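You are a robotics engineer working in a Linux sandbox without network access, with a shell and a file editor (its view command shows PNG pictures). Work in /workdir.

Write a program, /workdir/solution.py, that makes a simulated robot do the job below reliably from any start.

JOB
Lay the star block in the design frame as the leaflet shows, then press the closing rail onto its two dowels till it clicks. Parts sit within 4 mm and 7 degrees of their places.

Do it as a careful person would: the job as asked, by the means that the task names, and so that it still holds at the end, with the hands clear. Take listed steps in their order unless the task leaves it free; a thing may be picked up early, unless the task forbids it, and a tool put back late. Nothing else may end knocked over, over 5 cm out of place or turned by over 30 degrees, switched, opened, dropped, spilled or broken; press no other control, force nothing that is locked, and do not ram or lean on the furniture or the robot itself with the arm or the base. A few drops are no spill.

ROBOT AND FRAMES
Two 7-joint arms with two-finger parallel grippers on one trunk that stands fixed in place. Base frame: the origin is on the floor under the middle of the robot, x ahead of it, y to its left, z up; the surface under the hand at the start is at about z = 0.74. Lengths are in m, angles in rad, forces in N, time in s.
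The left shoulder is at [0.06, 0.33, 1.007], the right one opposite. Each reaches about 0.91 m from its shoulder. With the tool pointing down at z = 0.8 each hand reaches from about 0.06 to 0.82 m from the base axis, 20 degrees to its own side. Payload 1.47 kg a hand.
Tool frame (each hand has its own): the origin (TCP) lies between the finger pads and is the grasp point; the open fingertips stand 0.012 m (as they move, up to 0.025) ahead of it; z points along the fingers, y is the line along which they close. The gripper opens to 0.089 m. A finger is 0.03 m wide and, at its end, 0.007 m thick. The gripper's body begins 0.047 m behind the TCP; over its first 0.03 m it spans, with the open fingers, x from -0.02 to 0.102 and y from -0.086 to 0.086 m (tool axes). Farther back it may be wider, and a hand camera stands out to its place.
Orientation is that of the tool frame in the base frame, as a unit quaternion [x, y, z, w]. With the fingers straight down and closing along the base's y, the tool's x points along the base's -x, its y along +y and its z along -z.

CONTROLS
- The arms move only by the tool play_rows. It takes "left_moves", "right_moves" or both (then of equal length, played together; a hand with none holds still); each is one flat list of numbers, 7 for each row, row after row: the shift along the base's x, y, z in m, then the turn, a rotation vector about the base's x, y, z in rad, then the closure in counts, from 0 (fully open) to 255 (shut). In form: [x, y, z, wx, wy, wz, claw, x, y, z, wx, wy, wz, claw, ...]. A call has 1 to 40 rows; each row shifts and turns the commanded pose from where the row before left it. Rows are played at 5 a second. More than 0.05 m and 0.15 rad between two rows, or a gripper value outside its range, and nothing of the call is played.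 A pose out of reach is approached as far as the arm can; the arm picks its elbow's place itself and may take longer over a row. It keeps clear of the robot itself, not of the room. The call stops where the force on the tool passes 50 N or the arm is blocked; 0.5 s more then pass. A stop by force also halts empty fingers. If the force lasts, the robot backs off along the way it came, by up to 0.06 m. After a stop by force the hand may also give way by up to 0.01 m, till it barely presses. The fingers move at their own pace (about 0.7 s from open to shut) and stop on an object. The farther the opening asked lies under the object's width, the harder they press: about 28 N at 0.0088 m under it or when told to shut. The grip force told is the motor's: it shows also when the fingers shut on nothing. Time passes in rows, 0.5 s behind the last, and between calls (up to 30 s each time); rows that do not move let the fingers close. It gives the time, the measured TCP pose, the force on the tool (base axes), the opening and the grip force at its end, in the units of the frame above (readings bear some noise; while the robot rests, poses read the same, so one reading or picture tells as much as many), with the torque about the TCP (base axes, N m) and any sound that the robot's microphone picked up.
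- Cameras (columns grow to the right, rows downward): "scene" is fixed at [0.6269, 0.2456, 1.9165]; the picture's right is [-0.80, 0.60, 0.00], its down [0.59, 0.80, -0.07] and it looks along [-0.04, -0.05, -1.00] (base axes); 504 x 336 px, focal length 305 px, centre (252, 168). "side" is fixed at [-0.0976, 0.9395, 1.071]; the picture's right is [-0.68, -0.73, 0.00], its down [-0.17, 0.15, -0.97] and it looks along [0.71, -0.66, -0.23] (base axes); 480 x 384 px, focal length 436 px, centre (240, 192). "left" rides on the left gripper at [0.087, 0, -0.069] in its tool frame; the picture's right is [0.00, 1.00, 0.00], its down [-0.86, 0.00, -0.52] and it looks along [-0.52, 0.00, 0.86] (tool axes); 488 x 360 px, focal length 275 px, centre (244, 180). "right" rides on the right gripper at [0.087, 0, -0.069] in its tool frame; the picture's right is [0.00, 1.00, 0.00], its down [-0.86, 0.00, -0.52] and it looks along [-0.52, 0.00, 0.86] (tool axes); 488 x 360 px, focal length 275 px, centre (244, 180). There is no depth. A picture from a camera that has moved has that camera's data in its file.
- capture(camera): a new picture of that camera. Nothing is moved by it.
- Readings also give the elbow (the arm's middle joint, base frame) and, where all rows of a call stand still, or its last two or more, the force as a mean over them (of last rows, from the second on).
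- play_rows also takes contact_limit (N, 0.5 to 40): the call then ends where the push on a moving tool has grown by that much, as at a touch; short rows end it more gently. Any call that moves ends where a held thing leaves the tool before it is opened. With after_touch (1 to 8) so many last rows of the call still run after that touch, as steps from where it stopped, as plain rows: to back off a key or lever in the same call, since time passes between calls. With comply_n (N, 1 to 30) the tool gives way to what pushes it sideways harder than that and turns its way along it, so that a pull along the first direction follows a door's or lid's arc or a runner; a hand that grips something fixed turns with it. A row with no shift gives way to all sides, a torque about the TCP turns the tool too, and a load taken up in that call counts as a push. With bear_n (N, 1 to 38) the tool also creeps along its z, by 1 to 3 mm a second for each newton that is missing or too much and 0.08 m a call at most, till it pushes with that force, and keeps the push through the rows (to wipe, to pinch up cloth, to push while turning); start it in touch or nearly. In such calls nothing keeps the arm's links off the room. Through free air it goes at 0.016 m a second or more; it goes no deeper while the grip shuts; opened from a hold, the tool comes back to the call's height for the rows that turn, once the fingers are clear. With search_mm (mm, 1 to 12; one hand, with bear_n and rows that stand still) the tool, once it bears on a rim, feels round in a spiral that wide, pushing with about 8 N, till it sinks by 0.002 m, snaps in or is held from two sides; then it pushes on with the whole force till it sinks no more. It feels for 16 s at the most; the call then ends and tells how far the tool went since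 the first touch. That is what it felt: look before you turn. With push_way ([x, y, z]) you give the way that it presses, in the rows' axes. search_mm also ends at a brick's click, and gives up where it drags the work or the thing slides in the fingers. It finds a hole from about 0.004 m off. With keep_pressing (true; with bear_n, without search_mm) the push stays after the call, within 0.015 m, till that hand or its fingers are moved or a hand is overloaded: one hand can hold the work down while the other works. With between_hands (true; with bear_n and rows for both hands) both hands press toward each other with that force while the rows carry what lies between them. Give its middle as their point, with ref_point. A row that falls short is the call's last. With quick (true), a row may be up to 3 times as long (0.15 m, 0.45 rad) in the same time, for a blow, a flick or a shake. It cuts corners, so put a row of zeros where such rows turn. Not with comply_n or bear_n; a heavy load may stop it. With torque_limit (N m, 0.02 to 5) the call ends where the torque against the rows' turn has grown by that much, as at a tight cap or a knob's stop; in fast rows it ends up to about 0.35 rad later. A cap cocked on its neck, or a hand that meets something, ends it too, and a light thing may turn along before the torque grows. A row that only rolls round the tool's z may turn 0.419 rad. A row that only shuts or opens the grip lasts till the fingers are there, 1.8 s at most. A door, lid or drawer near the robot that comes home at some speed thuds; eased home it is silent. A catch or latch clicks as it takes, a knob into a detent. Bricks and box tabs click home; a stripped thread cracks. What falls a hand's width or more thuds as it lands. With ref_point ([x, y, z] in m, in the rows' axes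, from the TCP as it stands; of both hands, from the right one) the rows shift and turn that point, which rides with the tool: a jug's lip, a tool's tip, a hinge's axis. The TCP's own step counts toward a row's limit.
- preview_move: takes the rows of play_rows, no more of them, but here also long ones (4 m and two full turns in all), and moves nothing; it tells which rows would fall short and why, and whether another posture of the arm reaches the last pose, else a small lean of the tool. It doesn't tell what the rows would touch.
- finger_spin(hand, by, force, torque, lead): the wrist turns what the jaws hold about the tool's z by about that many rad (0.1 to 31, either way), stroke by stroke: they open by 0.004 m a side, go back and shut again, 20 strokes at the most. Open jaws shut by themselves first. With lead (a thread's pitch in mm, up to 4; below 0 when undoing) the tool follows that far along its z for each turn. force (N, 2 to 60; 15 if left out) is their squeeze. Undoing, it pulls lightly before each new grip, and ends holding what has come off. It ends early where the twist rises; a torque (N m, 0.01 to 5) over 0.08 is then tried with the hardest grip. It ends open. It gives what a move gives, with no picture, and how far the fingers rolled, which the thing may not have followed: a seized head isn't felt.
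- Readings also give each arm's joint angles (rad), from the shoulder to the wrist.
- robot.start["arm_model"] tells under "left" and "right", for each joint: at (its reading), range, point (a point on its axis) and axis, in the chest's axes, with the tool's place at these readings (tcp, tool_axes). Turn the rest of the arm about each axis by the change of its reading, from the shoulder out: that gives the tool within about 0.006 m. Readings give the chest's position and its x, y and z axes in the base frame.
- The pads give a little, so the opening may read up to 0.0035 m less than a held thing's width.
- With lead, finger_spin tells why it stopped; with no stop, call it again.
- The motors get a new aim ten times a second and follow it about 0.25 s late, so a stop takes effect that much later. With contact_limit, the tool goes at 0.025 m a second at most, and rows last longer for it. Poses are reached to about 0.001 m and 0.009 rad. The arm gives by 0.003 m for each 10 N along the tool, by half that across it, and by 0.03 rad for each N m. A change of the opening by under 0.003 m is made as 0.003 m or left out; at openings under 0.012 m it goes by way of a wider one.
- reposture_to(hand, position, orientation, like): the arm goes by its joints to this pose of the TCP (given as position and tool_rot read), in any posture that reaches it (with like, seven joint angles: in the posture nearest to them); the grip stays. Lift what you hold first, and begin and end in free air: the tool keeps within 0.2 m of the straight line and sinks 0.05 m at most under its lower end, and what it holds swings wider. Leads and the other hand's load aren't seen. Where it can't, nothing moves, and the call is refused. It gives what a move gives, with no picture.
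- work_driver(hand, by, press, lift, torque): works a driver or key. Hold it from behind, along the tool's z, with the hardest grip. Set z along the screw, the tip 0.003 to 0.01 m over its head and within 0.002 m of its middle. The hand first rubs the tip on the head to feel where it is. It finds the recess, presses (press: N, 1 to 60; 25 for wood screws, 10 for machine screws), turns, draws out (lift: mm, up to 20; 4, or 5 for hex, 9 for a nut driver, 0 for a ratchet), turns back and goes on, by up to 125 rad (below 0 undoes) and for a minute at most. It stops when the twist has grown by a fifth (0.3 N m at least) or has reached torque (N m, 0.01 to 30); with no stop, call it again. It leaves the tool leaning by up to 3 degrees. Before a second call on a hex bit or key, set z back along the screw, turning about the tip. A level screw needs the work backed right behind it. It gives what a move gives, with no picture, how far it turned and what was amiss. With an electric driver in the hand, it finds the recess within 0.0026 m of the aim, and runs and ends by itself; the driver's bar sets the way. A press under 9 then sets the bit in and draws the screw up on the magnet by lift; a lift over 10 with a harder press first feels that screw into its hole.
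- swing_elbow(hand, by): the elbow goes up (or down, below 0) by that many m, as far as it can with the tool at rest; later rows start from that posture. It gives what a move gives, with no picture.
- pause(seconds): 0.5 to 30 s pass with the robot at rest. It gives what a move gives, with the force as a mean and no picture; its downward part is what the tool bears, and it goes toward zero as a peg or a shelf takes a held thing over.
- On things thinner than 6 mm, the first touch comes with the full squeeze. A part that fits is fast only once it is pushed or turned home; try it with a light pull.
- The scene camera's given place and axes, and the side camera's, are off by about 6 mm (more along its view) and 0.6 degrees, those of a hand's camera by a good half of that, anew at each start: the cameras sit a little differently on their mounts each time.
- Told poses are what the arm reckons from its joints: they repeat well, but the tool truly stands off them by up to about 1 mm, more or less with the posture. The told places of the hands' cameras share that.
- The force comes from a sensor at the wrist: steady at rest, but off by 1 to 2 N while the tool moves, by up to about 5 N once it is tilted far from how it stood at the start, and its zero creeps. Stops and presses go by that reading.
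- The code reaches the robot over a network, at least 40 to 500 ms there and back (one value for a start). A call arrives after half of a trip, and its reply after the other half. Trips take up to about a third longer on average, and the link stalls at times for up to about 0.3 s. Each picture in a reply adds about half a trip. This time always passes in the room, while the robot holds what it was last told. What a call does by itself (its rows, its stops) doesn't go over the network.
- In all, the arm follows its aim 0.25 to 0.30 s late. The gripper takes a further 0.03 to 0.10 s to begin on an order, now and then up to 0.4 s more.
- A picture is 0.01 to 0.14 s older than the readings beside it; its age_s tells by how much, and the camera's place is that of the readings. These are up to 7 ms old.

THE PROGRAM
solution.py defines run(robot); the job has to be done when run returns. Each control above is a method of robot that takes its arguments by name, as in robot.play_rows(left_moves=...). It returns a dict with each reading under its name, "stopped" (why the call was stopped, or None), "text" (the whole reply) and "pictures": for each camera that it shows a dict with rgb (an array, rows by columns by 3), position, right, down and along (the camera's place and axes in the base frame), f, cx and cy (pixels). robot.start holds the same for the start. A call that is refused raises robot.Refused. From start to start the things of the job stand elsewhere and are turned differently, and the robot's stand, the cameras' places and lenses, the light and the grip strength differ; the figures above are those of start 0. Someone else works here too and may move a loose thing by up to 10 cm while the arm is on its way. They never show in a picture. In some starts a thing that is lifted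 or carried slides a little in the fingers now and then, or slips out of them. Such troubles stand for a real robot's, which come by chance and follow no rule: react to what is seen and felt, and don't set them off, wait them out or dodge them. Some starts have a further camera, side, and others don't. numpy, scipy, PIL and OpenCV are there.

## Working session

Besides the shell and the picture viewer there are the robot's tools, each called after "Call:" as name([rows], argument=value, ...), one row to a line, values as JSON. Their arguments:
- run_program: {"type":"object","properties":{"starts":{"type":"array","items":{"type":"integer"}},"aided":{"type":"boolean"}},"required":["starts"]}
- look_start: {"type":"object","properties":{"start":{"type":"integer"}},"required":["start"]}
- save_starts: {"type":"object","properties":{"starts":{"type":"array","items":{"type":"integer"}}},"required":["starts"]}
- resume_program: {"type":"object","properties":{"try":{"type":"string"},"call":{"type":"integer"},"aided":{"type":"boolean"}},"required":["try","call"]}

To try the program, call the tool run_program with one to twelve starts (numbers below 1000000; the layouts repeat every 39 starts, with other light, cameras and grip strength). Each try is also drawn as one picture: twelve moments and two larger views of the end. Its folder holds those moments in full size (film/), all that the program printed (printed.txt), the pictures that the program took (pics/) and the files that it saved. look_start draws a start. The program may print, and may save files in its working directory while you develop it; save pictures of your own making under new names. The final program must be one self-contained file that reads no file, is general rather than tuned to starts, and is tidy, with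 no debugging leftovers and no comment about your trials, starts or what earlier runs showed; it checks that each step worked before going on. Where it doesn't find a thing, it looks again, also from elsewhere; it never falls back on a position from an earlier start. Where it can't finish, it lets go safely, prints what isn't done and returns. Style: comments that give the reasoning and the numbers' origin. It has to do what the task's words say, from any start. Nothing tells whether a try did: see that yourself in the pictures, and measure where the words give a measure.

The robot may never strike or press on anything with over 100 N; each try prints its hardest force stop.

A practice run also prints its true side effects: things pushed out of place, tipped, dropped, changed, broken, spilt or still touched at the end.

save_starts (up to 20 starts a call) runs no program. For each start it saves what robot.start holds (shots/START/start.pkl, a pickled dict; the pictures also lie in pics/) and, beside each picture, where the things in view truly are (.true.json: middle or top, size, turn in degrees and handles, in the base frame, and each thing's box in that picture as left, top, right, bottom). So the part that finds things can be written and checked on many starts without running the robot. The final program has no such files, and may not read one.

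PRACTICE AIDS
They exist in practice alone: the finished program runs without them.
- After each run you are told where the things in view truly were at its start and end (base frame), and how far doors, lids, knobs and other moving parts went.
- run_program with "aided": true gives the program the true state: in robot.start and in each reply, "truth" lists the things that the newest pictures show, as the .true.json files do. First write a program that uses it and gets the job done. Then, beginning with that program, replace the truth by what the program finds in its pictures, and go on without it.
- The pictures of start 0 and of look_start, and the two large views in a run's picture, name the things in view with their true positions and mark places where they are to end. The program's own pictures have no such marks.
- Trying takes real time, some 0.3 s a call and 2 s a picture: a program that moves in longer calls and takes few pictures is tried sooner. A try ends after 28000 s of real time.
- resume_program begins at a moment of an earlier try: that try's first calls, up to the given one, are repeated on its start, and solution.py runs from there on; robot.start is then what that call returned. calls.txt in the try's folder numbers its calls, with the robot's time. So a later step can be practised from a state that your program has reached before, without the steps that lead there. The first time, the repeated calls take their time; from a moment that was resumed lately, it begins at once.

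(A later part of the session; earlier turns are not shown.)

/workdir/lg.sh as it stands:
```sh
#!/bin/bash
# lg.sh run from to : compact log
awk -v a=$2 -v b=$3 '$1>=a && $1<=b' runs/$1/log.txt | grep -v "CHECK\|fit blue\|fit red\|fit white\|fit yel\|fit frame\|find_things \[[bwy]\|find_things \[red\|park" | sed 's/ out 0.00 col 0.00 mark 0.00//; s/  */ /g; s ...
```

```bash
cd /workdir; bash lg.sh 027_start77 0 2000 150 | grep -v "move" | head -70
```

```text
 474.0 FREE
[4] 489.8 find_frame frame [658. 125.6 757.5] y7.9 t0.4 sup 0.87
 489.8 find_frame frame [656.5 125.3 756.6] y8.1 t0.2 sup 0.72
 489.8 find_frame frame [658.8 129.6 759. ] y7.8 t0.2 sup 0.64
 489.8 find_things [rail [888.7 392.4 743.5] y165.8 t0.0 sup 0.91 out 0.93 col 0.98 mark 0.87]
 489.8 SURVEY frame [658. 126.9 759.2] y7.8 t0.0 leaflet [884. 98.3 740.2] y1.8 t0.0 r
 489.8 INSPECT
[5] 520.2 find_frame frame [657.3 127.2 759.7] y8.1 t0.1 sup 0.81
 520.2 LAY 13 rail loose r
[6] 525.7 SETBACK no rail part is to be seen within reach
 525.7 FREE
[11] 542.5 find_frame frame [656.7 125.7 757.9] y8.0 t0.3 sup 0.68 out 0.00 col 0.94 mark 0.00
 542.5 find_frame frame [659.3 128.2 759.5] y7.8 t0.5 sup 0.79
 542.5 find_things [rail [889.8 392.3 744.7] y165.8 t1.6 sup 0.92 out 0.90 col 1.00 mark 0.68]
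 542.5 SURVEY frame [658.3 127.6 759.2] y8.1 t0.0 leaflet [883.4 107.3 740.2] y2.1 t0.0 r
 542.5 INSPECT
[12] 569.6 find_frame frame [657.3 127.2 759.4] y8.1 t0.1 sup 0.82
 569.6 LAY 13 rail loose r
[13] 575.7 find_things [rail [889. 391.9 742.1] y165.9 t0.2 sup 0.88 out 0.95 col 0.96 mark 1.00]
 575.7 PICK rail left cost 4.0 pitch 15 twist -21>-67 roll 0 [889. 391.9 742.1] y165.9 t0.2 to [553.7 112.6 759.2] y98.1 t0.0
[14] 577.8 fit_loose rail [890.6 391.8 741.5] y165.9 t0.8 sup 0.88 out 0.95 col 1.00 mark 1.00
 581.1 feel free [0.3 0.6 0.5] F [ 0.6 -0.4 0.3] w 35.5
 582.3 grip w 19.9 [ 0.6 -0.6 0.1]
[15] 583.7 fit_held rail [897.2 390. 791.4] y166.4 t2.8 sup 0.71 out 1.00 col 1.00 mark 1.00
[16] 588.1 fit_held rail [554.6 108.9 794.4] y98.0 t1.5 sup 0.94 out 1.00 col 1.00 mark 1.00
[17] 589.5 fit_held rail [551. 109.6 775.9] y97.9 t1.5 sup 0.98 out 0.93 col 1.00 mark 1.00
[18] 590.8 fit_held rail [553.3 112.7 774.5] y98.2 t0.3 sup 0.97 out 1.00 col 1.00 mark 1.00
[19] 592.0 fit_held rail [551.4 110.1 775.7] y97.8 t0.6 sup 0.99 out 1.00 col 1.00 mark 1.00
 595.4 feel TOUCH [ 0.6 -0.9 6. ] F [ 0.5 -1.3 1.4] w 19.9
 596.4 feel TOUCH [4.8 0.7 0. ] F [ 0.8 -1.2 0.4] w 19.9
 598.0 feel TOUCH [0. 0. 5.] F [ 0.7 -1.1 0.7] w 19.9
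[20] 600.7 fit rail [552.3 110.8 759.5] y98.0 t0.5 sup 0.85 out 0.51 col 1.00 mark 1.00
 600.7 PRESS 0
 606.1 feel TOUCH [ 0.7 -0.1 5.4] F [ 0.5 -0.6 0.9] w 0.0
 608.9 bear [3.4 0.1 5.1] [552.1 112.6 800.5] None
 610.1 press F [1.1 1.2 9.3] [552.1 112.5 800.4]
 611.3 press F [ 0. 1. 12.8] [552.1 112.5 800.2]
 612.4 press F [-1.6 2.1 16.8] [552.2 112.5 800.1]
 613.6 SOUND heard: snap
 613.6 press F [-2.5 1.7 19.2] [552.2 112.5 799. ]
 616.3 height -0.3
 616.3 INSPECT
[21] 619.1 find_frame frame [657.5 127.2 759.6] y8.0 t0.3 sup 0.84
 619.1 fit rail [552.7 112.1 759.2] y98.1 t0.2 sup 0.98 out 1.00 col 1.00 mark 1.00
 619.1 find_things [rail [553.4 111.1 760.1] y97.7 t0.7 sup 0.93 out 1.00 col 1.00 mark 1.00]
 619.1 FREE
```

```bash
cd /workdir && grep -v "CHECK\|fit blue\|fit red\|fit white\|fit yel\|park\|  move\|press F" runs/029_start83/log.txt | sed 's/ out 0.00 col 0.00 mark 0.00//; s/  */ /g' | cut -c1-140 | sed -n 8,75p
```

```text
 511.3 find_frame frame [626.4 50.4 757.9] y-3.6 t0.3 sup 0.60 share 0.00 n 191
 511.3 find_frame frame [626.5 58. 755.2] y-2.8 t0.3 sup 0.63 share 0.00 n 104
 511.3 find_frame frame [624. 56. 756.9] y-3.2 t0.2 sup 0.67 share 0.00 n 219
 511.3 find_things [blue [567. 122.6 761.9] y-3.4 t2.2 sup 0.89 out 0.81 col 0.97 mark 0.72 share 0.91 n 73, blue [562.1 -5.5 761.4] y-1.1 t
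 511.3 find_things [white [549. 44.8 762.8] y-3.7 t1.7 sup 0.88 out 1.00 col 0.99 mark 1.00 share 0.80 n 77]
 511.3 find_things [rail [411.4 46.9 743.2] y87.0 t1.8 sup 0.98 out 0.89 col 1.00 mark 1.00 share 1.00 n 70]
 511.3 find_things [blue [695. 116.4 764.4] y-2.6 t1.5 sup 0.89 out 0.82 col 0.98 mark 0.90 share 0.91 n 96, blue [569. 122.6 763.8] y-3.2 t
 511.3 find_things [yellow [627.9 50.7 761.2] y-1.9 t6.3 sup 0.91 out 0.82 col 0.95 mark 1.00 share 0.71 n 47]
 511.3 find_things [red [645.1 105.2 765. ] y86.8 t1.1 sup 0.75 out 0.83 col 1.00 mark 0.98 share 0.80 n 84]
 511.3 find_things [white [618.2 130.3 762.4] y-93.1 t1.7 sup 0.86 out 0.84 col 0.99 mark 0.97 share 0.78 n 82, white [704.5 62. 762.7] y177
 511.3 find_things [blue [559.2 -7.4 761.1] y-3.4 t1.1 sup 0.88 out 0.70 col 0.99 mark 0.81 share 0.84 n 62]
 511.3 find_things [white [546.8 42.4 762.1] y-2.6 t1.8 sup 0.80 out 0.96 col 0.99 mark 0.99 share 0.78 n 69]
 511.3 find_things [rail [408.8 43.8 745.4] y86.7 t1.1 sup 0.95 out 0.69 col 1.00 mark 1.00 share 1.00 n 72]
 511.3 find_things [blue [692.2 110.8 763.8] y-2.7 t1.4 sup 0.91 out 0.79 col 0.98 mark 0.83 share 0.91 n 97, blue [559.8 -7.4 761.4] y-3.6 
 511.3 find_things [yellow [625. 53.8 760.5] y-2.7 t0.2 sup 0.82 out 0.83 col 0.93 mark 1.00 share 0.90 n 92]
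 511.3 find_things [red [674.4 35.3 765.4] y-2.8 t3.2 sup 0.82 out 0.81 col 0.99 mark 0.99 share 0.83 n 86, red [609.4 3. 760.8] y-93.1 t3.7
 511.3 find_things [white [548.2 42.9 761.6] y-3.1 t2.7 sup 0.90 out 0.90 col 0.99 mark 0.96 share 0.76 n 86, white [701.5 61.2 761.6] y177.
 511.3 SURVEY frame [624.8 54.1 759.3] y-3.1 t0.0 leaflet [823. 33.4 740.3] y2.9 t0.0 r
 511.3 INSPECT
 546.8 look 5 left
 546.8 fit frame [626.7 54.1 759.1] y-3.0 t0.2 sup 0.75 share 0.00 n 233
 546.8 find_frame frame [626.7 54.2 759.2] y-2.9 t0.3 sup 0.76 share 0.00 n 235
 546.8 fit frame [626.7 54.1 759.1] y-3.0 t0.3 sup 0.76 share 0.00 n 232
 546.8 fit frame [626.7 54.2 759.2] y-2.9 t0.4 sup 0.76 share 0.00 n 232
 546.8 find_things [blue [567. 121.5 760.4] y-3.3 t1.0 sup 0.96 out 0.98 col 0.96 mark 1.00 share 0.91 n 93, blue [693.1 114. 760.7] y-2.8 t
 546.8 find_things [red [612.3 3.5 763.1] y-93.5 t2.2 sup 0.86 out 0.98 col 1.00 mark 1.00 share 0.83 n 81, red [676.3 36.5 768.5] y-3.9 t5.
 546.8 find_things [white [549.6 43.1 760. ] y-3.3 t1.3 sup 0.94 out 1.00 col 0.99 mark 1.00 share 0.80 n 87, white [636. -23.7 759.8] y86.6
 546.8 LAY 13 rail loose r
 554.1 look 6 left
 554.1 find_things [white [548.4 43.6 761.3] y-2.2 t1.2 sup 0.93 out 1.00 col 1.00 mark 1.00 share 0.76 n 73]
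 554.1 find_things [rail [411.1 47.5 742.3] y87.0 t1.1 sup 0.96 out 0.79 col 1.00 mark 1.00 share 1.00 n 70]
 554.1 PICK rail left cost 0.8 pitch 0 twist -50>-59 roll 0 [411.1 47.5 742.3] y87.0 t1.1 to [519.3 59.4 759.3] y87.0 t0.0
 556.4 look 7 left
 556.4 fit_loose rail [411.1 48.5 741.5] y87.1 t0.2 sup 0.96 out 0.84 col 1.00 mark 0.98 share 0.95 n 63
 559.9 feel free [-0. -1.5 -0.7] F [ 0.4 -0.3 -0.1] w 36.0
 561.3 grip w 20.0 [ 0.5 -0.1 -0.2]
 562.8 look 8 left
 562.8 fit_held rail [411.7 48.1 792.7] y87.1 t0.5 sup 0.85 out 1.00 col 1.00 mark 1.00 share 0.70 n 33
 564.5 look 9 left
 564.5 fit_held rail [518.9 59.4 792.3] y87.0 t0.3 sup 0.91 out 0.90 col 1.00 mark 1.00 share 0.70 n 35
 564.5 fit frame [626.7 54.5 759.6] y-3.0 t0.0 sup 0.53 share 0.00 n 64
 566.0 look 10 left
 566.0 fit_held rail [520.9 58.7 775.5] y87.0 t0.2 sup 0.85 out 1.00 col 1.00 mark 1.00 share 0.71 n 36
 566.0 fit frame [626.6 53.7 757.6] y-3.1 t0.2 sup 0.37 share 0.00 n 55
 566.0 SETBACK the design frame is not where it was
 566.0 FREE
 573.0 feel free [ 0.1 -0. 0.4] F [ 0.5 -0.4 -0.7] w 20.0
 576.1 feel TOUCH [-0.1 -0.6 6.6] F [ 0.5 -0.3 -0.6] w 20.0
 579.0 look 11 left
 579.0 find_things [rail [359.6 46.7 743. ] y87.0 t0.0 sup 0.97 out 0.79 col 0.99 mark 0.91 share 1.00 n 70]
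 583.1 look 12 left
 591.5 look 13 left
 593.8 look 14 left
 599.4 look 15 right
 602.3 look 16 right
 602.3 find_frame frame [627.7 54.8 759. ] y-2.9 t0.5 sup 0.71 share 0.00 n 127
 602.3 find_frame frame [627.9 52.9 760.5] y-3.1 t0.2 sup 0.64 share 0.00 n 163
 602.3 find_frame frame [624.4 54.7 757.8] y-3.1 t0.2 sup 0.76 share 0.00 n 276
 602.3 find_things [blue [565.2 122.7 760.6] y-5.5 t5.9 sup 0.87 out 0.86 col 0.99 mark 1.00 share 0.58 n 44]
 602.3 find_things [white [550.1 44.5 762.5] y-4.2 t5.5 sup 0.83 out 0.90 col 0.99 mark 1.00 share 0.58 n 54]
 602.3 find_things [rail [360.3 51.9 744.2] y86.8 t0.9 sup 0.97 out 0.89 col 1.00 mark 1.00 share 1.00 n 75]
 602.3 find_things [blue [569.1 124.8 765.6] y-3.4 t1.1 sup 0.90 out 0.78 col 0.96 mark 0.88 share 0.91 n 97]
 602.3 find_things [white [618.2 130.5 761.9] y-93.6 t2.3 sup 0.85 out 0.81 col 1.00 mark 0.99 share 0.76 n 84]
 602.3 find_things [rail [357.7 47.4 745.3] y86.7 t1.5 sup 0.96 out 0.76 col 1.00 mark 1.00 share 1.00 n 75]
 602.3 find_things [blue [560.4 -7.8 764.1] y-3.5 t3.0 sup 0.89 out 0.85 col 0.98 mark 0.96 share 0.92 n 95, blue [684.3 -16.1 767.2] y-3.6 
 602.3 find_things [yellow [624.8 53.7 760.2] y-2.7 t2.0 sup 0.85 out 0.81 col 0.93 mark 1.00 share 0.91 n 92]
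 602.3 find_things [red [609.8 2.7 762.4] y-93.4 t2.8 sup 0.85 out 0.91 col 0.98 mark 1.00 share 0.82 n 81, red [673.7 37.3 764.1] y-2.5 t4.
 602.3 find_things [white [548.3 42.9 762.4] y-3.2 t3.9 sup 0.90 out 0.93 col 1.00 mark 1.00 share 0.81 n 84, white [634.4 -24.1 763. ] y85.
```

```bash
cd /workdir && wc -l src/*.py && cat build.sh && cat src/a_head.py src/b_shapes.py
```

```text
   83 src/a_head.py
  182 src/b_shapes.py
  451 src/c_vision.py
  169 src/d_arm.py
  116 src/e_plan.py
  593 src/f_job.py
   66 src/z_debug.py
 1660 total
#!/bin/sh
cd /workdir
cat src/a_head.py src/b_shapes.py src/c_vision.py src/d_arm.py src/e_plan.py src/f_job.py > solution.py
[ "$1" = final ] || cat src/z_debug.py >> solution.py
[ -f "tests/$1.py" ] && cat "tests/$1.py" >> solution.py
python3 -m py_compile solution.py && wc -l solution.py
import contextlib
import itertools

import cv2
import numpy as np
from scipy.optimize import least_squares
from scipy.spatial.transform import Rotation

MM, DEG = 1e-3, np.pi / 180
UP = np.array([0.0, 0.0, 1.0])
TABLE_Z = 0.74


# ---------------------------------------------------------------- geometry

def wrap(angle):
    return (angle + np.pi) % (2 * np.pi) - np.pi


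def unit(v):
    return v / np.linalg.norm(v)


def rot(vector):
    return cv2.Rodrigues(np.array(vector, float))[0]


def rot_z(angle):
    return rot([0, 0, angle])


def rotvec(matrix):
    return Rotation.from_matrix(matrix).as_rotvec()


class Pose:
    """A rigid placing: pose(points) maps points, pose * other chains two."""

    def __init__(self, p=(0, 0, 0), R=None):
        self.p = np.array(p, float)
        self.R = np.eye(3) if R is None else R

    def __call__(self, points):
        return np.asarray(points) @ self.R.T + self.p

    def __mul__(self, other):
        return Pose(self(other.p), self.R @ other.R)

    def inv(self):
        return Pose(-self.R.T @ self.p, self.R.T)

    def shifted(self, by):
        return Pose(self.p + by, self.R)

    def raised(self, by):
        return self.shifted(by * UP)

    def backed(self, by):
        """A tool pose drawn back along its fingers."""
        return self.shifted(-by * self.R[:, 2])

    def near(self, other, shift, turn):
        return np.linalg.norm(self.p - other.p) < shift and np.linalg.norm(rotvec(self.R @ other.R.T)) < turn

    @property
    def yaw(self):
        """Heading of the x axis once the z axis is swung upright (or straight down)."""
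        R, sign = self.R, np.sign(self.R[2, 2])
        return np.arctan2(R[1, 0] - sign * R[0, 1], R[0, 0] + sign * R[1, 1])

    @property
    def tilt(self):
        return np.arccos(min(1.0, abs(self.R[2, 2])))


def flat(x, y, z, yaw):
    return Pose([x, y, z], rot_z(yaw))


# The hand camera in the tool frame, as given: its axes are right, down and along,
# and it looks 31 degrees back toward the fingers.
CAMERA_PITCH = np.arctan2(0.5157, 0.8568)
CAMERA = Pose([0.087, 0, -0.069], rot([0, -CAMERA_PITCH, 0]) @ rot_z(np.pi / 2))


# ---------------------------------------------------------------- the kit

def rect(x0, x1, y0, y1):
    return np.array([[x0, y0], [x1, y0], [x1, y1], [x0, y1]], float)


def disc(radius, x=0.0, y=0.0, sides=16):
    """A polygon whose sides touch the circle."""
    a = np.arange(sides) * 2 * np.pi / sides
    return [x, y] + radius / np.cos(np.pi / sides) * np.c_[np.cos(a), np.sin(a)]


def outward(polygon):
    """Unit normals of the sides of an anticlockwise polygon."""
    e = np.roll(polygon, -1, 0) - polygon
    return np.c_[e[:, 1], -e[:, 0]] / np.linalg.norm(e, axis=1)[:, None]


def beyond(polygon, points):
    """How far points lie outside a convex polygon's nearest side (below 0: inside)."""
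    n = outward(polygon)
    return (points @ n.T - (n * polygon).sum(1)).max(-1)


def at_height(points, z):
    return np.c_[points, np.full(len(points), z)]


class Prism:
    """A convex polygon drawn out from z0 to z1, kept as half spaces."""

    def __init__(self, polygon, z0, z1):
        self.polygon, self.z0, self.z1 = polygon, z0, z1
        n = outward(polygon)
        self.normals = np.r_[at_height(n, 0), [UP, -UP]]
        self.offsets = np.r_[(n * polygon).sum(1), z1, -z0]
        self.corners = np.r_[at_height(polygon, z0), at_height(polygon, z1)]

    def distance(self, points):
        return (points @ self.normals.T - self.offsets).max(-1)

    def hides(self, points, eye, margin):
        """Which sight lines from the points to the eye pass through the grown prism."""
        gap = points @ self.normals.T - self.offsets - margin
        rate = (eye - points) @ self.normals.T
        t = -gap / np.where(np.abs(rate) < 1e-12, 1e-12, rate)
        return np.where(rate < 0, t, 0).max(1).clip(0) < np.where(rate >= 0, t, 1).min(1).clip(None, 1)


class Shape:
    """Prisms, with sample points along the edges that a camera may see.

    The first prism is the body; its top face has the thing's colour. Each
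    sample has a point, a direction, its side face's normal, and `rise`: the
    height from it to that face's other edge (0 for a printed line).
    """

    def __init__(self, prisms, symmetry=1, spacing=3 * MM, lines=()):
        self.prisms, self.symmetry = prisms, symmetry
        self.outline, self.top = prisms[0].polygon, prisms[0].z1
        self.radius = np.linalg.norm(self.outline, axis=1).max()
        self.pivot = 0.75 * prisms[-1].z1 * UP   # where the fingers hold it
        rows = []
        for index, prism in enumerate(prisms):
            height = prism.z1 - prism.z0
            for a, b, n in zip(prism.polygon, np.roll(prism.polygon, -1, 0), outward(prism.polygon)):
                for z, rise in ((prism.z1, -height), (prism.z0, height)):
                    for xy in self.along(a, b, spacing):
                        probe = np.r_[xy + n * MM, z + np.sign(rise) * MM]
                        if all(other.distance(probe) > 0 for other in prisms):   # no joint
                            rows.append([*xy, z, *unit(b - a), 0, *n, 0, rise, index])
        for a, b in np.array(lines).reshape(-1, 2, 2):
            rows += [[*xy, self.top, *unit(b - a), 0, 0, 0, 0, 0, -1] for xy in self.along(a, b, spacing)]
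        rows = np.array(rows)
        self.points, self.directions, self.normals = rows[:, 0:3], rows[:, 3:6], rows[:, 6:9]
        self.rise, self.on_body = rows[:, 9], rows[:, 10] == 0
        grid = np.mgrid[-self.radius:self.radius:spacing, -self.radius:self.radius:spacing].reshape(2, -1).T
        self.face = at_height(grid[beyond(self.outline, grid) < -2.5 * MM], self.top)
        self.hem = (self.points - 1.5 * MM * self.normals)[self.on_body & (self.rise < 0)]   # just inside its outline

    def hides(self, points, eye, margin):
        return np.any([prism.hides(points, eye, margin) for prism in self.prisms], 0)

    def distance(self, points):
        return np.min([prism.distance(points) for prism in self.prisms], 0)

    def turns(self, pose):
        """The poses in which the shape looks the same."""
        return [pose * flat(0, 0, 0, 2 * np.pi * k / self.symmetry) for k in range(self.symmetry)]

    def turned_like(self, pose, other):
        return min(self.turns(pose), key=lambda turn: abs(wrap(turn.yaw - other.yaw)))

    @staticmethod
    def along(a, b, spacing):
        """Points along a side that stay clear of its corners."""
        count = min(int(np.linalg.norm(b - a) / spacing) - 1, 30)
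        shares = np.arange(1, count + 1) / (count + 1) if count > 0 else np.array([0.5])
        return a + shares[:, None] * (b - a)


# Sizes of the kit, measured from close pictures of it. A patch's origin is
# under its knob, which stands at the square's middle or the triangle's incentre.
PATCH_THICK, KNOB_TOP, KNOB_RADIUS = 6 * MM, 22 * MM, 6.7 * MM
KNOB = Prism(disc(KNOB_RADIUS), PATCH_THICK, KNOB_TOP)
# The knob's top is a button: four dark holes in a ring of plain wood.
BUTTON_HOLES, BUTTON_RING = rect(-1.4 * MM, 1.4 * MM, -1.4 * MM, 1.4 * MM), disc(3.5 * MM, sides=8)
HALF, LEG = 31.1 * MM, 61.3 * MM
INRADIUS = LEG * (1 - 0.5 ** 0.5)
SQUARE = Shape([Prism(rect(-HALF, HALF, -HALF, HALF), 0, PATCH_THICK), KNOB], 4)
TRIANGLE = Shape([Prism(np.array([[0, 0], [LEG, 0], [0, LEG]]) - INRADIUS, 0, PATCH_THICK), KNOB])
RAIL_HALF, RAIL_WIDTH, RAIL_HEIGHT = 115.8 * MM, 19.7 * MM, 15.8 * MM
RAIL, TIPPED_RAIL = (Shape([Prism(rect(-RAIL_HALF, RAIL_HALF, -width / 2, width / 2), 0, height)], 2)
                     for width, height in ((RAIL_WIDTH, RAIL_HEIGHT), (RAIL_HEIGHT, RAIL_WIDTH)))

BOARD_THICK = 8 * MM   # of the two boards that the parts lie on and around

# The frame's origin is the middle of its floor; x points away from the open side.
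CELL, INNER, OUTER = 63.6 * MM, 96.1 * MM, 115.8 * MM
FLOOR_HEIGHT, WALL_HEIGHT = 19 * MM, 8 * MM
DOWEL_X, DOWEL_Y, DOWEL_RADIUS, DOWEL_HEIGHT = -105.7 * MM, 85 * MM, 4 * MM, 12 * MM
FLOOR_Z = TABLE_Z + FLOOR_HEIGHT
DOWEL_TOPS = np.array([[DOWEL_X, y, DOWEL_HEIGHT] for y in (DOWEL_Y, -DOWEL_Y)])
WALLS = [rect(INNER, OUTER, -OUTER, OUTER), rect(-95.7 * MM, INNER, INNER, OUTER),
         rect(-95.7 * MM, INNER, -OUTER, -INNER)]
FRAME = Shape(
    [Prism(rect(-95.7 * MM, INNER, -INNER, INNER), -0.5 * MM, 0),
     Prism(rect(-OUTER, OUTER, -OUTER, OUTER), -FLOOR_HEIGHT, -0.2 * MM)]
    + [Prism(wall, 0, WALL_HEIGHT) for wall in WALLS]
    + [Prism(disc(DOWEL_RADIUS, DOWEL_X, y, 12), 0, DOWEL_HEIGHT) for y in (DOWEL_Y, -DOWEL_Y)],
    spacing=5 * MM,
    lines=[np.array([[-INNER, s], [INNER, s]])[:, ::k] for s in (CELL / 2, -CELL / 2) for k in (1, -1)])

# The leaflet leans back on a wedge. Its origin is the middle of its foot, with x into it;
# the wedge is a prism along y, so LEAFLET_AXES stands it on the table.
LEAFLET_HALF, LEAFLET_DEPTH, LEAFLET_HEIGHT = 0.21, 0.193, 0.265
LEAFLET_SLOPE = np.arctan2(LEAFLET_HEIGHT, LEAFLET_DEPTH)
LEAFLET = Shape([Prism(np.array([[0, 0], [LEAFLET_DEPTH, 0], [LEAFLET_DEPTH, LEAFLET_HEIGHT]]),
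                       -LEAFLET_HALF, LEAFLET_HALF)], spacing=0.05)
LEAFLET_AXES = Pose(R=rot([np.pi / 2, 0, 0]))

SHAPES = {"blue": SQUARE, "yellow": SQUARE, "red": TRIANGLE, "white": TRIANGLE,
          "rail": RAIL, "frame": FRAME}


def star_block():
    """The leaflet's steps in their order, as (kind, pose in the frame): far row, middle row, near row.

    Cells count from -1 to 1, away from the open side and to the left. A split cell is
    given by the corner that holds its red triangle's right angle; the white one is opposite.
    """
    red_corners = {(1, 0): (-1, -1), (0, 1): (1, -1), (0, -1): (-1, 1), (-1, 0): (1, 1)}
    slots = []
    for row in (1, 0, -1):
        for column in (1, -1, 0):   # the middle one last: it then has the whole row's slack
            x, y = row * CELL, column * CELL
            if (row, column) not in red_corners:
                slots.append(("blue" if row else "yellow", flat(x, y, 0, 0)))
                continue
            red = np.array(red_corners[row, column])
            for kind, corner in sorted((("red", red), ("white", -red)), key=lambda half: -half[1][0]):
                knob = [x, y] + corner * (HALF - INRADIUS)
                slots.append((kind, flat(*knob, 0, np.arctan2(-corner[1], -corner[0]) - np.pi / 4)))
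    return slots


SLOTS = star_block()
RAIL_PLACE = flat(DOWEL_X, 0, 0, np.pi / 2)


def gaps(polygon, other, shifts):
    """The gap between two convex polygons, for each shift of the first (below 0: overlap)."""
    def widest(a, b, by):
        n = outward(a)
        return ((b @ n.T).min(0) - (n * a).sum(1) + by @ n.T).max(1)
    return np.maximum(widest(other, polygon, shifts), widest(polygon, other, -shifts))


def footprint(shape, pose):
    return pose(at_height(shape.outline, 0))[:, :2]
```

```bash
cd /workdir && cat src/c_vision.py
```

```text
# ---------------------------------------------------------------- pictures

def ramp(x, zero, one):
    return np.clip((x - zero) / (one - zero), 0, 1)


def band(x, low, high, soft):
    return ramp(x, low - soft, low + soft) * ramp(x, high + soft, high - soft)


# Likeness (0 to 1) of a pixel to each material, from its warmth (log R/B),
# greenness (log G over the mean of R and B) and log brightness, all taken
# relative to the table top, which cancels the camera's cast and exposure.
# The limits lie midway between materials; white is nearest to the grey felt.
COLOURS = {
    "blue": lambda w, g, b: ramp(w, -0.39, -0.52),
    "yellow": lambda w, g, b: ramp(w, 0.40, 0.65) * ramp(g, 0.04, 0.14),
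    "red": lambda w, g, b: ramp(g, -0.085, -0.15),
    "white": lambda w, g, b: (ramp(w + 0.1 * b, -0.35, -0.30) * ramp(w, -0.07, -0.15)
                              * band(g, -0.08, 0.0, 0.02) * ramp(b, -1.0, -0.8)),
    "rail": lambda w, g, b: band(w, 0.10, 0.55, 0.03) * band(g, -0.03, 0.12, 0.015),
    "knob": lambda w, g, b: band(w, 0.075, 0.55, 0.04) * band(g, -0.03, 0.12, 0.015),
    "frame": lambda w, g, b: ramp(w, 0.0, 0.08) * band(g, -0.12, -0.025, 0.015) * ramp(b, -0.2, -0.35),
    "table": lambda w, g, b: band(w, -0.08, 0.07, 0.02) * band(g, -0.035, 0.035, 0.01) * ramp(b, -0.6, -0.4),
}


def fingertip(opening):
    """The tips ride on 55 mm links: 25 mm ahead of the TCP at 18 mm opening, 12 mm at full."""
    return np.sqrt(0.055 ** 2 - (opening / 2 - 0.009) ** 2) - 0.030


def finger_prisms(opening):
    """Each finger's end, its thicker root and its linkage, in the tool frame."""
    prisms = []
    for side in (1, -1):
        for back, thick, half in ((0, 7 * MM, 15 * MM), (19 * MM, 12 * MM, 16 * MM), (48 * MM, 26 * MM, 19 * MM)):
            y0, y1 = sorted((side * opening / 2, side * (opening / 2 + thick)))
            prisms.append(Prism(rect(-half, half, y0, y1), -0.07, fingertip(opening) - back))
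    return prisms


class View:
    """One picture of a hand camera, with the camera's and the tool's pose."""

    def __init__(self, picture, tool, mount, opening, table_colour):
        self.rgb = picture["rgb"].astype(np.float32)
        self.f = picture["f"]
        self.centre = np.array([picture["cx"], picture["cy"]]) - 0.5   # in array indices
        u, _, vt = np.linalg.svd(np.array([picture[k] for k in ("right", "down", "along")]).T)
        self.told = Pose(picture["position"], u @ vt)
        self.tool, self.opening, self.camera = tool, opening, self.told * mount
        self.clear = np.ones(self.rgb.shape[:2], np.float32)   # 0 on the fingers
        for prism in finger_prisms(opening):
            hull = cv2.convexHull(self.project(self.tool(prism.corners)).round().astype(np.int32))
            cv2.fillConvexPoly(self.clear, hull, 0)
        self.clear = cv2.erode(self.clear, np.ones((9, 9)))
        log = np.log(cv2.GaussianBlur(self.rgb, (0, 0), 0.8) + 4)
        tone = np.dstack([log[..., 0] - log[..., 2], log[..., 1] - log[..., ::2].mean(2), log.mean(2)])
        self.table_colour = self.find_table_colour(tone, table_colour)
        self.tone = tone - self.table_colour
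        self.maps = {}

    def find_table_colour(self, tone, known):
        """At first the commonest colour of the picture's brighter half; later only what is close to that."""
        pixels = tone[::3, ::3][self.clear[::3, ::3] > 0]
        if known is None:
            pixels = pixels[pixels[:, 2] > np.median(pixels[:, 2])]
            known = max(pixels[::40], key=lambda p: (np.abs(pixels[:, :2] - p[:2]) < [0.03, 0.015]).all(1).sum())
        for _ in range(2):
            like = pixels[(np.abs(pixels - known) < [0.05, 0.025, 0.6]).all(1)]
            if len(like) > 600:
                known = np.r_[np.median(like[:, :2], 0), np.percentile(like[:, 2], 60)]
        return known

    def project(self, points):
        q = (points - self.camera.p) @ self.camera.R
        return self.centre + self.f * q[..., :2] / np.maximum(q[..., 2:], 1e-3)

    def pixels_per_metre(self, point):
        return self.f / np.linalg.norm(point - self.camera.p)

    @staticmethod
    def sample(image, uv):
        """An image's values at pixels; 0 outside it."""
        values = cv2.remap(image, uv.reshape(len(uv), -1, 2).astype(np.float32), None, cv2.INTER_LINEAR)
        return values.reshape(uv.shape[:-1] + image.shape[2:])

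    def colour(self, kind, uv):
        """From +1 (of that colour) to -1 (not); 0 on the fingers and outside the picture."""
        if kind not in self.maps:
            likeness = COLOURS[kind](*self.tone.transpose(2, 0, 1))
            self.maps[kind] = ((2 * likeness - 1) * self.clear).astype(np.float32)
        return self.sample(self.maps[kind], uv)

    def sees(self, points, others=()):
        """Which points are in the picture and not behind the fingers or the (shape, pose) others."""
        uv = self.project(points)
        seen = ((uv > 3) & (uv < np.array(self.rgb.shape[1::-1]) - 4)).all(1)
        seen[seen] = self.clear[tuple(uv[seen].round().astype(int).T[::-1])] > 0
        for shape, pose in others:
            back = pose.inv()
            seen[seen] = ~shape.hides(back(points[seen]), back(self.camera.p), 0.6 * MM)
        return seen

    def likeness(self, kind, points, others=()):
        """The mean likeness (0 to 1) to a colour of those points that show."""
        points = points[self.sees(points, others)]
        return 0.5 + self.colour(kind, self.project(points)).mean() / 2 if len(points) else 0.0


# ---------------------------------------------------------------- fitting shapes to edges

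class Edges:
    """The samples of a shape that show in a view, and searches across them.

    For a search by colour these are the samples on the outline, otherwise all.
    A side face under 2.5 px wide blurs its two edges into one, which counts less.
    """

    def __init__(self, view, shape, pose, others, outline):
        eye = pose.inv()(view.camera.p)
        sight = eye - shape.points
        side = (sight * shape.normals).sum(1) / (sight ** 2).sum(1) * np.abs(shape.rise) * view.f
        if outline:
            chosen = np.where(side > 0, shape.rise > 0, shape.rise < 0)
        else:
            chosen = (shape.rise <= 0) | (side > 2.5)
        thin = (side > 0.6) & (side <= 2.5) & (not outline)
        chosen &= view.sees(pose(shape.points), others)
        chosen[chosen] = ~shape.hides(shape.points[chosen], eye, -0.3 * MM)
        self.view, self.weights = view, np.where(thin, 0.15, 1.0)[chosen]
        self.points = (shape.points + np.outer(thin * shape.rise / 2, UP))[chosen]
        self.on_body, self.on_top, self.line = shape.on_body[chosen], shape.rise[chosen] < 0, shape.rise[chosen] == 0
        self.uv = view.project(pose(self.points))
        self.along = view.project(pose(self.points + 1.2 * MM * shape.directions[chosen])) - self.uv
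        # An anticlockwise outline runs clockwise in the picture, so this points outward.
        self.across = self.along[:, ::-1] * [-1, 1] / (np.linalg.norm(self.along, axis=1)[:, None] + 1e-9)

    def strips(self, half):
        """Offsets of up to half px across each sample, and the pixels of a strip along them."""
        steps = np.arange(-int(2 * half), int(2 * half) + 1) / 2
        return steps, (self.uv[:, None, None] + self.across[:, None, None] * steps[:, None, None]
                       + self.along[:, None, None] * np.linspace(-1, 1, 5)[:, None])

    def colour_ends(self, kind, reach):
        """Offsets that leave the most of the colour inside; prints on the cloth don't upset this."""
        steps, grid = self.strips(reach)
        own, wood = self.view.colour(kind, grid).mean(2), self.view.colour("knob", grid).mean(2)
        profile = np.where(self.on_body[:, None], np.maximum(own, 0.35 * wood - 0.65), wood)
        inside = np.cumsum(profile, 1) - 0.1 * np.abs(steps)
        return steps[inside.argmax(1)] + 0.25, np.ones(len(inside), bool)

    def contrast_peaks(self, reach):
        """Offsets of the nearest strong step, or dark line, and whether there is one."""
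        steps, grid = self.strips(reach + 3)
        profile = self.view.sample(self.view.rgb, grid).mean(2)
        score = np.pad(np.linalg.norm(profile[:, 4:] - profile[:, :-4], axis=2), ((0, 0), (2, 2)))
        # A top face ends where its own colour is left, not at a neighbour's edge across a dark gap.
        unlike = np.linalg.norm(profile[self.on_top] - profile[self.on_top, :4].mean(1, keepdims=True), axis=2)
        score[self.on_top, 2:-2] = unlike[:, 4:] - unlike[:, :-4]
        light = profile[self.line].sum(2)
        score[self.line] = np.pad(np.minimum(light[:, 6:], light[:, :-6]) - light[:, 3:-3], ((0, 0), (3, 3)))
        peak = (score >= np.roll(score, 1, 1)) & (score > np.roll(score, -1, 1)) & (np.abs(steps) <= reach)
        best = (score * peak * np.exp(-0.5 * (steps / reach) ** 2)).argmax(1).clip(1, len(steps) - 2)
        k = np.arange(len(best))
        a, b, c = score[k, best - 1], score[k, best], score[k, best + 1]
        # The parabola through three scores places the peak; 9 grey levels stand above the grain.
        return steps[best] + 0.25 * (a - c) / np.minimum(a - 2 * b + c, -1e-6), peak[k, best] & (b > 9)

    def add_button(self, pose, offsets, found):
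        """The button's middle, where it shows within 4 mm, counts as two strong samples. It settles the tilt."""
        places = np.mgrid[-4:4.1:0.2, -4:4.1:0.2].reshape(2, -1).T * MM
        holes, wood = (self.view.sample(self.view.tone, self.view.project(
            pose(at_height(places, KNOB_TOP)[:, None] + at_height(marks, 0))))[..., 2]
            for marks in (BUTTON_HOLES, BUTTON_RING))
        darker = wood.min(1) - holes.mean(1)
        middle, seen = pose(KNOB_TOP * UP), pose(np.r_[places[darker.argmax()], KNOB_TOP])
        self.points, self.across = np.r_[self.points, [KNOB_TOP * UP] * 2], np.r_[self.across, np.eye(2)]
        self.uv, self.weights = np.r_[self.uv, [self.view.project(middle)] * 2], np.r_[self.weights, 10, 10]
        return np.r_[offsets, self.view.project(seen) - self.uv[-1]], np.r_[found, [darker.max() > 0.12] * 2]

    def errors(self, points, offsets):
        """Distances (px) of points from the edges at these offsets, and their gradients by the points."""
        view = self.view
        q = (points - view.camera.p) @ view.camera.R
        slope = np.c_[self.across, -(self.across * q[:, :2]).sum(1) / q[:, 2]] * view.f / q[:, 2:]
        return ((view.project(points) - self.uv) * self.across).sum(1) - offsets, slope @ view.camera.R.T


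class Fit:
    """A thing's pose in a picture, and how well the picture bears it out (each 0 to 1).

    share: how much of its top face shows; colour: of that face; support: edges that
    agree; outline: where its colour ends as it should; mark: its knob, or the rail's end.
    """

    def __init__(self, view, kind, shape, pose, others):
        self.view, self.kind, self.pose = view, kind, pose
        edges, rim = (Edges(view, shape, pose, others, outline) for outline in (False, True))
        self.points = edges.points
        self.share = view.sees(pose(shape.face), others).mean()
        self.colour = view.likeness(kind, pose(shape.face), [(shape, pose.shifted(-MM * pose.R[:, 2])), *others])
        self.support = self.outline = self.mark = 0.0
        if len(edges.points) >= 8:
            offsets, found = edges.contrast_peaks(2.0)
            sharp = found * np.exp(-0.5 * (offsets / 0.8) ** 2)
            self.support = np.average(sharp, weights=edges.weights)
        if shape is not FRAME and min(len(edges.points), rim.on_body.sum()) >= 8:
            agree = np.abs(rim.colour_ends(kind, 7.0)[0]) < 1.8 + 0.6 * MM * view.pixels_per_metre(pose.p)
            self.outline = agree.mean()
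            if kind == "rail":   # where it abuts other wood, only contrast shows its end
                ends = [values[np.abs(samples.points[:, 0]) > RAIL_HALF - MM]
                        for samples, values in ((rim, agree), (edges, sharp))]
                self.mark = max(end.sum() / max(len(end), 4) for end in ends)
            else:
                self.mark = view.likeness("knob", pose(at_height(disc(3 * MM), KNOB_TOP)), others)
        self.score = self.support + self.outline


def fit(view, kind, guess, spread, others=(), reach=8 * MM, axes=np.eye(3), coloured=True, shape=None):
    """Moves a shape from a guess, up to about reach off, until its edges lie on the picture's.

    spread says how far it may well lie from the guess: three shifts (mm) and
    three turns (degrees) along the axes. Colour draws it near, contrast places it.
    """
    shape, pose = shape or SHAPES[kind], guess
    stiffness = np.kron(np.eye(2), axes.T) / (np.array(spread) * np.repeat([MM, DEG], 3))[:, None]
    stiffness = stiffness.T @ stiffness
    stages = [(reach * share, coloured and kind != "frame") for share in (1, 1, 0.8, 0.6, 0.4)]
    for stage_reach, by_colour in stages + [(MM, False), (0.0, False)]:
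        edges = Edges(view, shape, pose, others, by_colour)
        if len(edges.points) < 8:
            continue
        pixels = max(3.0 if by_colour else 2.0, stage_reach * view.pixels_per_metre(pose.p))
        offsets, found = edges.colour_ends(kind, pixels) if by_colour else edges.contrast_peaks(pixels)
        if KNOB in shape.prisms:
            offsets, found = edges.add_button(pose, offsets, found)
        scale = 0.3 * pixels   # errors beyond this count less and less
        for _ in range(3):
            points, pivot = pose(edges.points), pose(shape.pivot)
            errors, slope = edges.errors(points, offsets)
            weights = found * edges.weights / (1 + (errors / scale) ** 2) / (1.5 * scale) ** 2
            J = np.c_[slope, np.cross(points - pivot, slope)]
            off = np.r_[pivot - guess(shape.pivot), rotvec(pose.R @ guess.R.T)]
            step = -np.linalg.solve(J.T @ (J * weights[:, None]) + stiffness, J.T @ (weights * errors) + stiffness @ off)
            R = rot(step[3:]) @ pose.R
            pose = Pose(pivot + step[:3] - R @ shape.pivot, R)
    return Fit(view, kind, shape, pose, others)


def best_fit(view, kind, guesses, *details, **options):
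    """Tries guesses in turn until the picture bears one out well."""
    fits = []
    for guess in guesses:
        fits.append(fit(view, kind, guess, *details, **options))
        if fits[-1].support > 0.8 and (kind == "frame" or fits[-1].outline > 0.8):
            break
    return max(fits, key=lambda f: f.score)


def ring(radius):
    """No offset, then six level offsets all round."""
    return np.r_[np.zeros((1, 3)), at_height(disc(radius, sides=6), 0)]


def fit_frame(view, guess, others=(), depths=(0,)):
    """The frame's edges run side by side, so a fit must start within 3 mm; depths (mm) shift it along the view."""
    guesses = [guess.shifted(d + depth * MM * view.camera.R[:, 2]) for d in ring(5 * MM) for depth in depths]
    return best_fit(view, "frame", guesses, (4, 4, 4, 0.4, 0.4, 2), others, 3 * MM)


def fit_loose(view, kind, guess, others=()):
    """A loose thing lies flat, or leans on a board's edge; then one corner of a triangle is like another."""
    if kind == "rail":
        # Its roll hardly shows, and the closing pads undo what there is of it.
        # Its shadow on the table has much the same colour, so contrast alone gets a try too.
        fits = [fit(view, kind, guess, (30, 30, 4, 0.1, 3, 30), others, reach, guess.R, coloured, shape)
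                for shape in (RAIL, TIPPED_RAIL) for reach, coloured in ((8 * MM, True), (3 * MM, False))]
        # It lies on its side only after a fall. The wrong one of the two shapes fits only at a wrong depth.
        return max(fits, key=lambda f: f.score - 0.1 * (f in fits[2:]) - 0.02 * abs(f.pose.p[2] - guess.p[2]) / MM)
    guesses = [guess] + [Pose(guess.p, rot(turn) @ guess.R) for turn in ring(15 * DEG)[1:]]
    if SHAPES[kind] is TRIANGLE:
        guesses += [guess * flat(0, 0, 0, turn) for turn in (135 * DEG, -135 * DEG)]
    return best_fit(view, kind, guesses, (30, 30, 4, 10, 10, 30), others)


def fit_held(view, kind, guess):
    """The flat pads fix a held thing across them, but it may slide and turn between them."""
    across, upright = view.tool.R[:, 1], guess.R[:, 2]
    options = {"reach": 6 * MM, "axes": np.c_[unit(np.cross(across, upright)), across, upright]}
    if kind == "rail":
        shape = TIPPED_RAIL if is_tipped(view.opening) else RAIL
        return fit(view, kind, guess, (5, 0.5, 1.5, 0.5, 3, 0.5), shape=shape, **options)
    # The fingers hide too much of a patch to tell a small tilt, so a tilt has to fit clearly better.
    level = fit(view, kind, guess, (3, 0.5, 2, 0.3, 0.3, 8), **options)
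    pivot = SHAPES[kind].pivot
    turns = [rot(axis * 18 * DEG) @ guess.R for axis in (0 * UP, upright, -upright, across, -across)]
    turned = best_fit(view, kind, [Pose(guess(pivot) - R @ pivot, R) for R in turns], (3, 0.5, 2, 1, 6, 8), **options)
    return turned if turned.score > level.score + 0.2 else level


def is_tipped(opening):
    """Whether fingers at this opening hold a rail that lay on its side."""
    return opening < (RAIL_WIDTH + RAIL_HEIGHT) / 2


def shows_holes(rail):
    """Whether a rail lies upside down: its blind holes, 9 mm wide, are then dark spots on top."""
    for middle in (DOWEL_Y, -DOWEL_Y):
        line = rail.pose(np.array([[middle + step * MM, 0, RAIL_HEIGHT] for step in range(-12, 13)]))
        light = rail.view.sample(rail.view.tone, rail.view.project(line))[:, 2]
        if rail.view.sees(line).all() and min(light[0], light[-1]) - light.min() > 0.5:
            return True
    return False


def camera_mount(fits):
    """The camera's true pose on its told one: that under which all views agree on the frame.

    Gives it with the frame's pose and the worst disagreement that is left.
    """
    def errors(x):
        mount, frame, gaps = Pose(x[:3], rot(x[3:6])), flat(*x[6:]), []
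        for f in fits:
            points = f.points[np.linspace(0, len(f.points) - 1, 20).astype(int)]
            seen = f.view.told * mount * f.view.camera.inv() * f.pose
            gaps += list((seen(points) - frame(points)).ravel() / (3 * MM))
        # The mount is off by about 4 mm, more along its view, and 0.4 degrees; the table's height is given.
        return np.r_[gaps, x[:3] / MM / [4, 4, 7], x[3:6] / (0.4 * DEG), (x[8] - FLOOR_Z) / (1.5 * MM)]

    first = fits[0].pose
    result = least_squares(errors, np.r_[np.zeros(6), first.p, first.yaw], x_scale=MM)
    return Pose(result.x[:3], rot(result.x[3:6])), flat(*result.x[6:]), 3 * MM * np.abs(result.fun[:-7]).max()


# ---------------------------------------------------------------- searching the table

PIXEL = 2 * MM   # of the top-down maps


def square_grid(half):
    steps = np.arange(-int(half / PIXEL), int(half / PIXEL) + 1) * PIXEL
    return np.dstack(np.meshgrid(steps, steps, indexing="ij"))


def matches(view, kind, middle, half, template, radius, yaws):
    """Lays a colour's map on the level plane through middle and gives the best places in it.

    template(points) gives where the colour is and where it is not, about a place.
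    """
    xy = square_grid(half) + middle[:2]
    image = view.colour(kind, view.project(at_height(xy.reshape(-1, 2), middle[2])).reshape(xy.shape)) / 2
    if image.clip(0).sum() < 25:
        return []
    scores = []
    for yaw in yaws:
        inside, around = template(square_grid(radius) @ rot_z(yaw)[:2, :2])
        kernel = (inside / inside.sum() - around / around.sum()).astype(np.float32)
        scores.append(cv2.filter2D(image, -1, kernel))
    best, which = np.max(scores, 0), np.argmax(scores, 0)
    peaks = np.argwhere((best > 0.3) & (best == cv2.dilate(best, np.ones((21, 21)))))
    peaks = sorted(map(tuple, peaks), key=lambda ij: -best[ij])
    return [flat(*xy[ij], middle[2], yaws[which[ij]]) for ij in peaks]


def plausible(found):
    """Outline, colour and, on a patch, the wooden knob must all be there: the quilt has none."""
    lies = found.pose.tilt < 50 * DEG and -0.01 < found.pose.p[2] - TABLE_Z < 0.045
    pure = found.colour > (0.9 if found.kind == "rail" else 0.75)   # a board's rim is of the same wood
    return lies and pure and found.share > 0.55 and found.score > 1.4 and found.mark > 0.5


def find_things(view, kind, middle, half, frame, others=()):
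    """All things of a kind that lie within half (m) of middle in this view, the clearest first."""
    shape = SHAPES[kind]

    def template(points):
        out = beyond(shape.outline, points)
        return ramp(out, 0, -2 * MM), band(out, 3 * MM, 9 * MM, MM)

    def resting(top):
        """The pose under a top face; over the frame, the same sight line ends higher."""
        sight = top.p - view.camera.p
        higher = top.shifted(sight / sight[2] * FLOOR_HEIGHT)
        return (higher if np.abs(frame.inv()(higher.p)[:2]).max() < OUTER else top).raised(-shape.top)

    level = np.r_[middle[:2], TABLE_Z + BOARD_THICK / 2 + shape.top]
    yaws = np.arange(0, 360 / shape.symmetry, 3 if shape is RAIL else 10) * DEG
    places = [place for place in map(resting, matches(view, kind, level, half, template, shape.radius + 0.012, yaws))
              if view.likeness(kind, place(shape.face)) > 0.55 and view.sees(place(shape.face), others).mean() > 0.5]
    fits = [fit_loose(view, kind, place, others) for place in places[:8]]
    things = []
    for found in sorted(filter(plausible, fits), key=lambda f: -f.score - f.colour):
        if all(np.linalg.norm(found.pose.p - t.pose.p) > 0.6 * shape.radius for t in things):
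            things.append(found)
    return things


def find_frame(view, middle, half, known, contents):
    """The frame is a brown ring; the side with the two pale dowels is the open one.

    Once it is known, it is taken to face about as before, since contents(pose) may hide its marks.
    """
    def template(points):
        out = np.abs(points).max(-1)
        return band(out, INNER, OUTER, MM), band(out, 0.08, 0.09, MM) + band(out, 0.124, 0.134, MM)

    top = np.r_[middle[:2], FLOOR_Z + WALL_HEIGHT / 2]
    for place in matches(view, "frame", top, half, template, 0.19, np.arange(0, 90, 2) * DEG)[:1]:
        guess = flat(*place.p[:2], FLOOR_Z, place.yaw)
        turns = SQUARE.turns(guess) if known is None else [SQUARE.turned_like(guess, known)]
        fits = [fit_frame(view, turn, contents(turn)) for turn in turns]
        return max(fits, key=lambda f: f.support + 0.1 * view.likeness("knob", f.pose(DOWEL_TOPS)))
    return None


def match_laid(view, laid, frame, reach=0.0):
    """Shifts the frame by up to reach to where the hems of the (kind, pose) things in it best show their colours.

    Gives that pose, and as a score about the number of things that match.
    """
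    shifts = at_height(square_grid(reach).reshape(-1, 2), 0)
    scores = -np.linalg.norm(shifts, axis=1)
    for kind, pose in laid:
        scores += view.colour(kind, view.project(shifts[:, None] + (frame * pose)(SHAPES[kind].hem))).mean(1)
    return frame.shifted(shifts[scores.argmax()]), scores.max()


def find_leaflet(views, frame):
    """The leaflet's footprint behind the frame: white paper rises from its foot, and
    at its sides some view shows bare table just outside it, but none just inside."""
    def foot(inset):
        return at_height(np.c_[np.full(20, inset), np.linspace(-0.19, 0.19, 20)], 0)

    def sides(inset):
        return np.array([[x, s * (LEAFLET_HALF - inset), 0] for x in np.linspace(0.01, 0.12, 12) for s in (1, -1)])

    def shown(kind, points):
        return np.array([view.colour(kind, view.project(places[:, None] + points)) for view in views])

    step = 7 * MM
    places, best = frame(at_height(np.mgrid[0.08:0.36:step, -0.15:0.15:step].reshape(2, -1).T, -FLOOR_HEIGHT)), []
    for yaw in frame.yaw + np.arange(-24, 25, 3) * DEG:
        turn = rot_z(yaw).T
        score = sum(sign * (shown("white", foot(sign * step) @ turn).sum((0, 2))
                            - shown("table", sides(sign * step) @ turn).max(0).sum(1)) for sign in (1, -1))
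        best.append((score.max(), flat(*places[score.argmax()], yaw)))
    return max(best, key=lambda pair: pair[0])[1]
```

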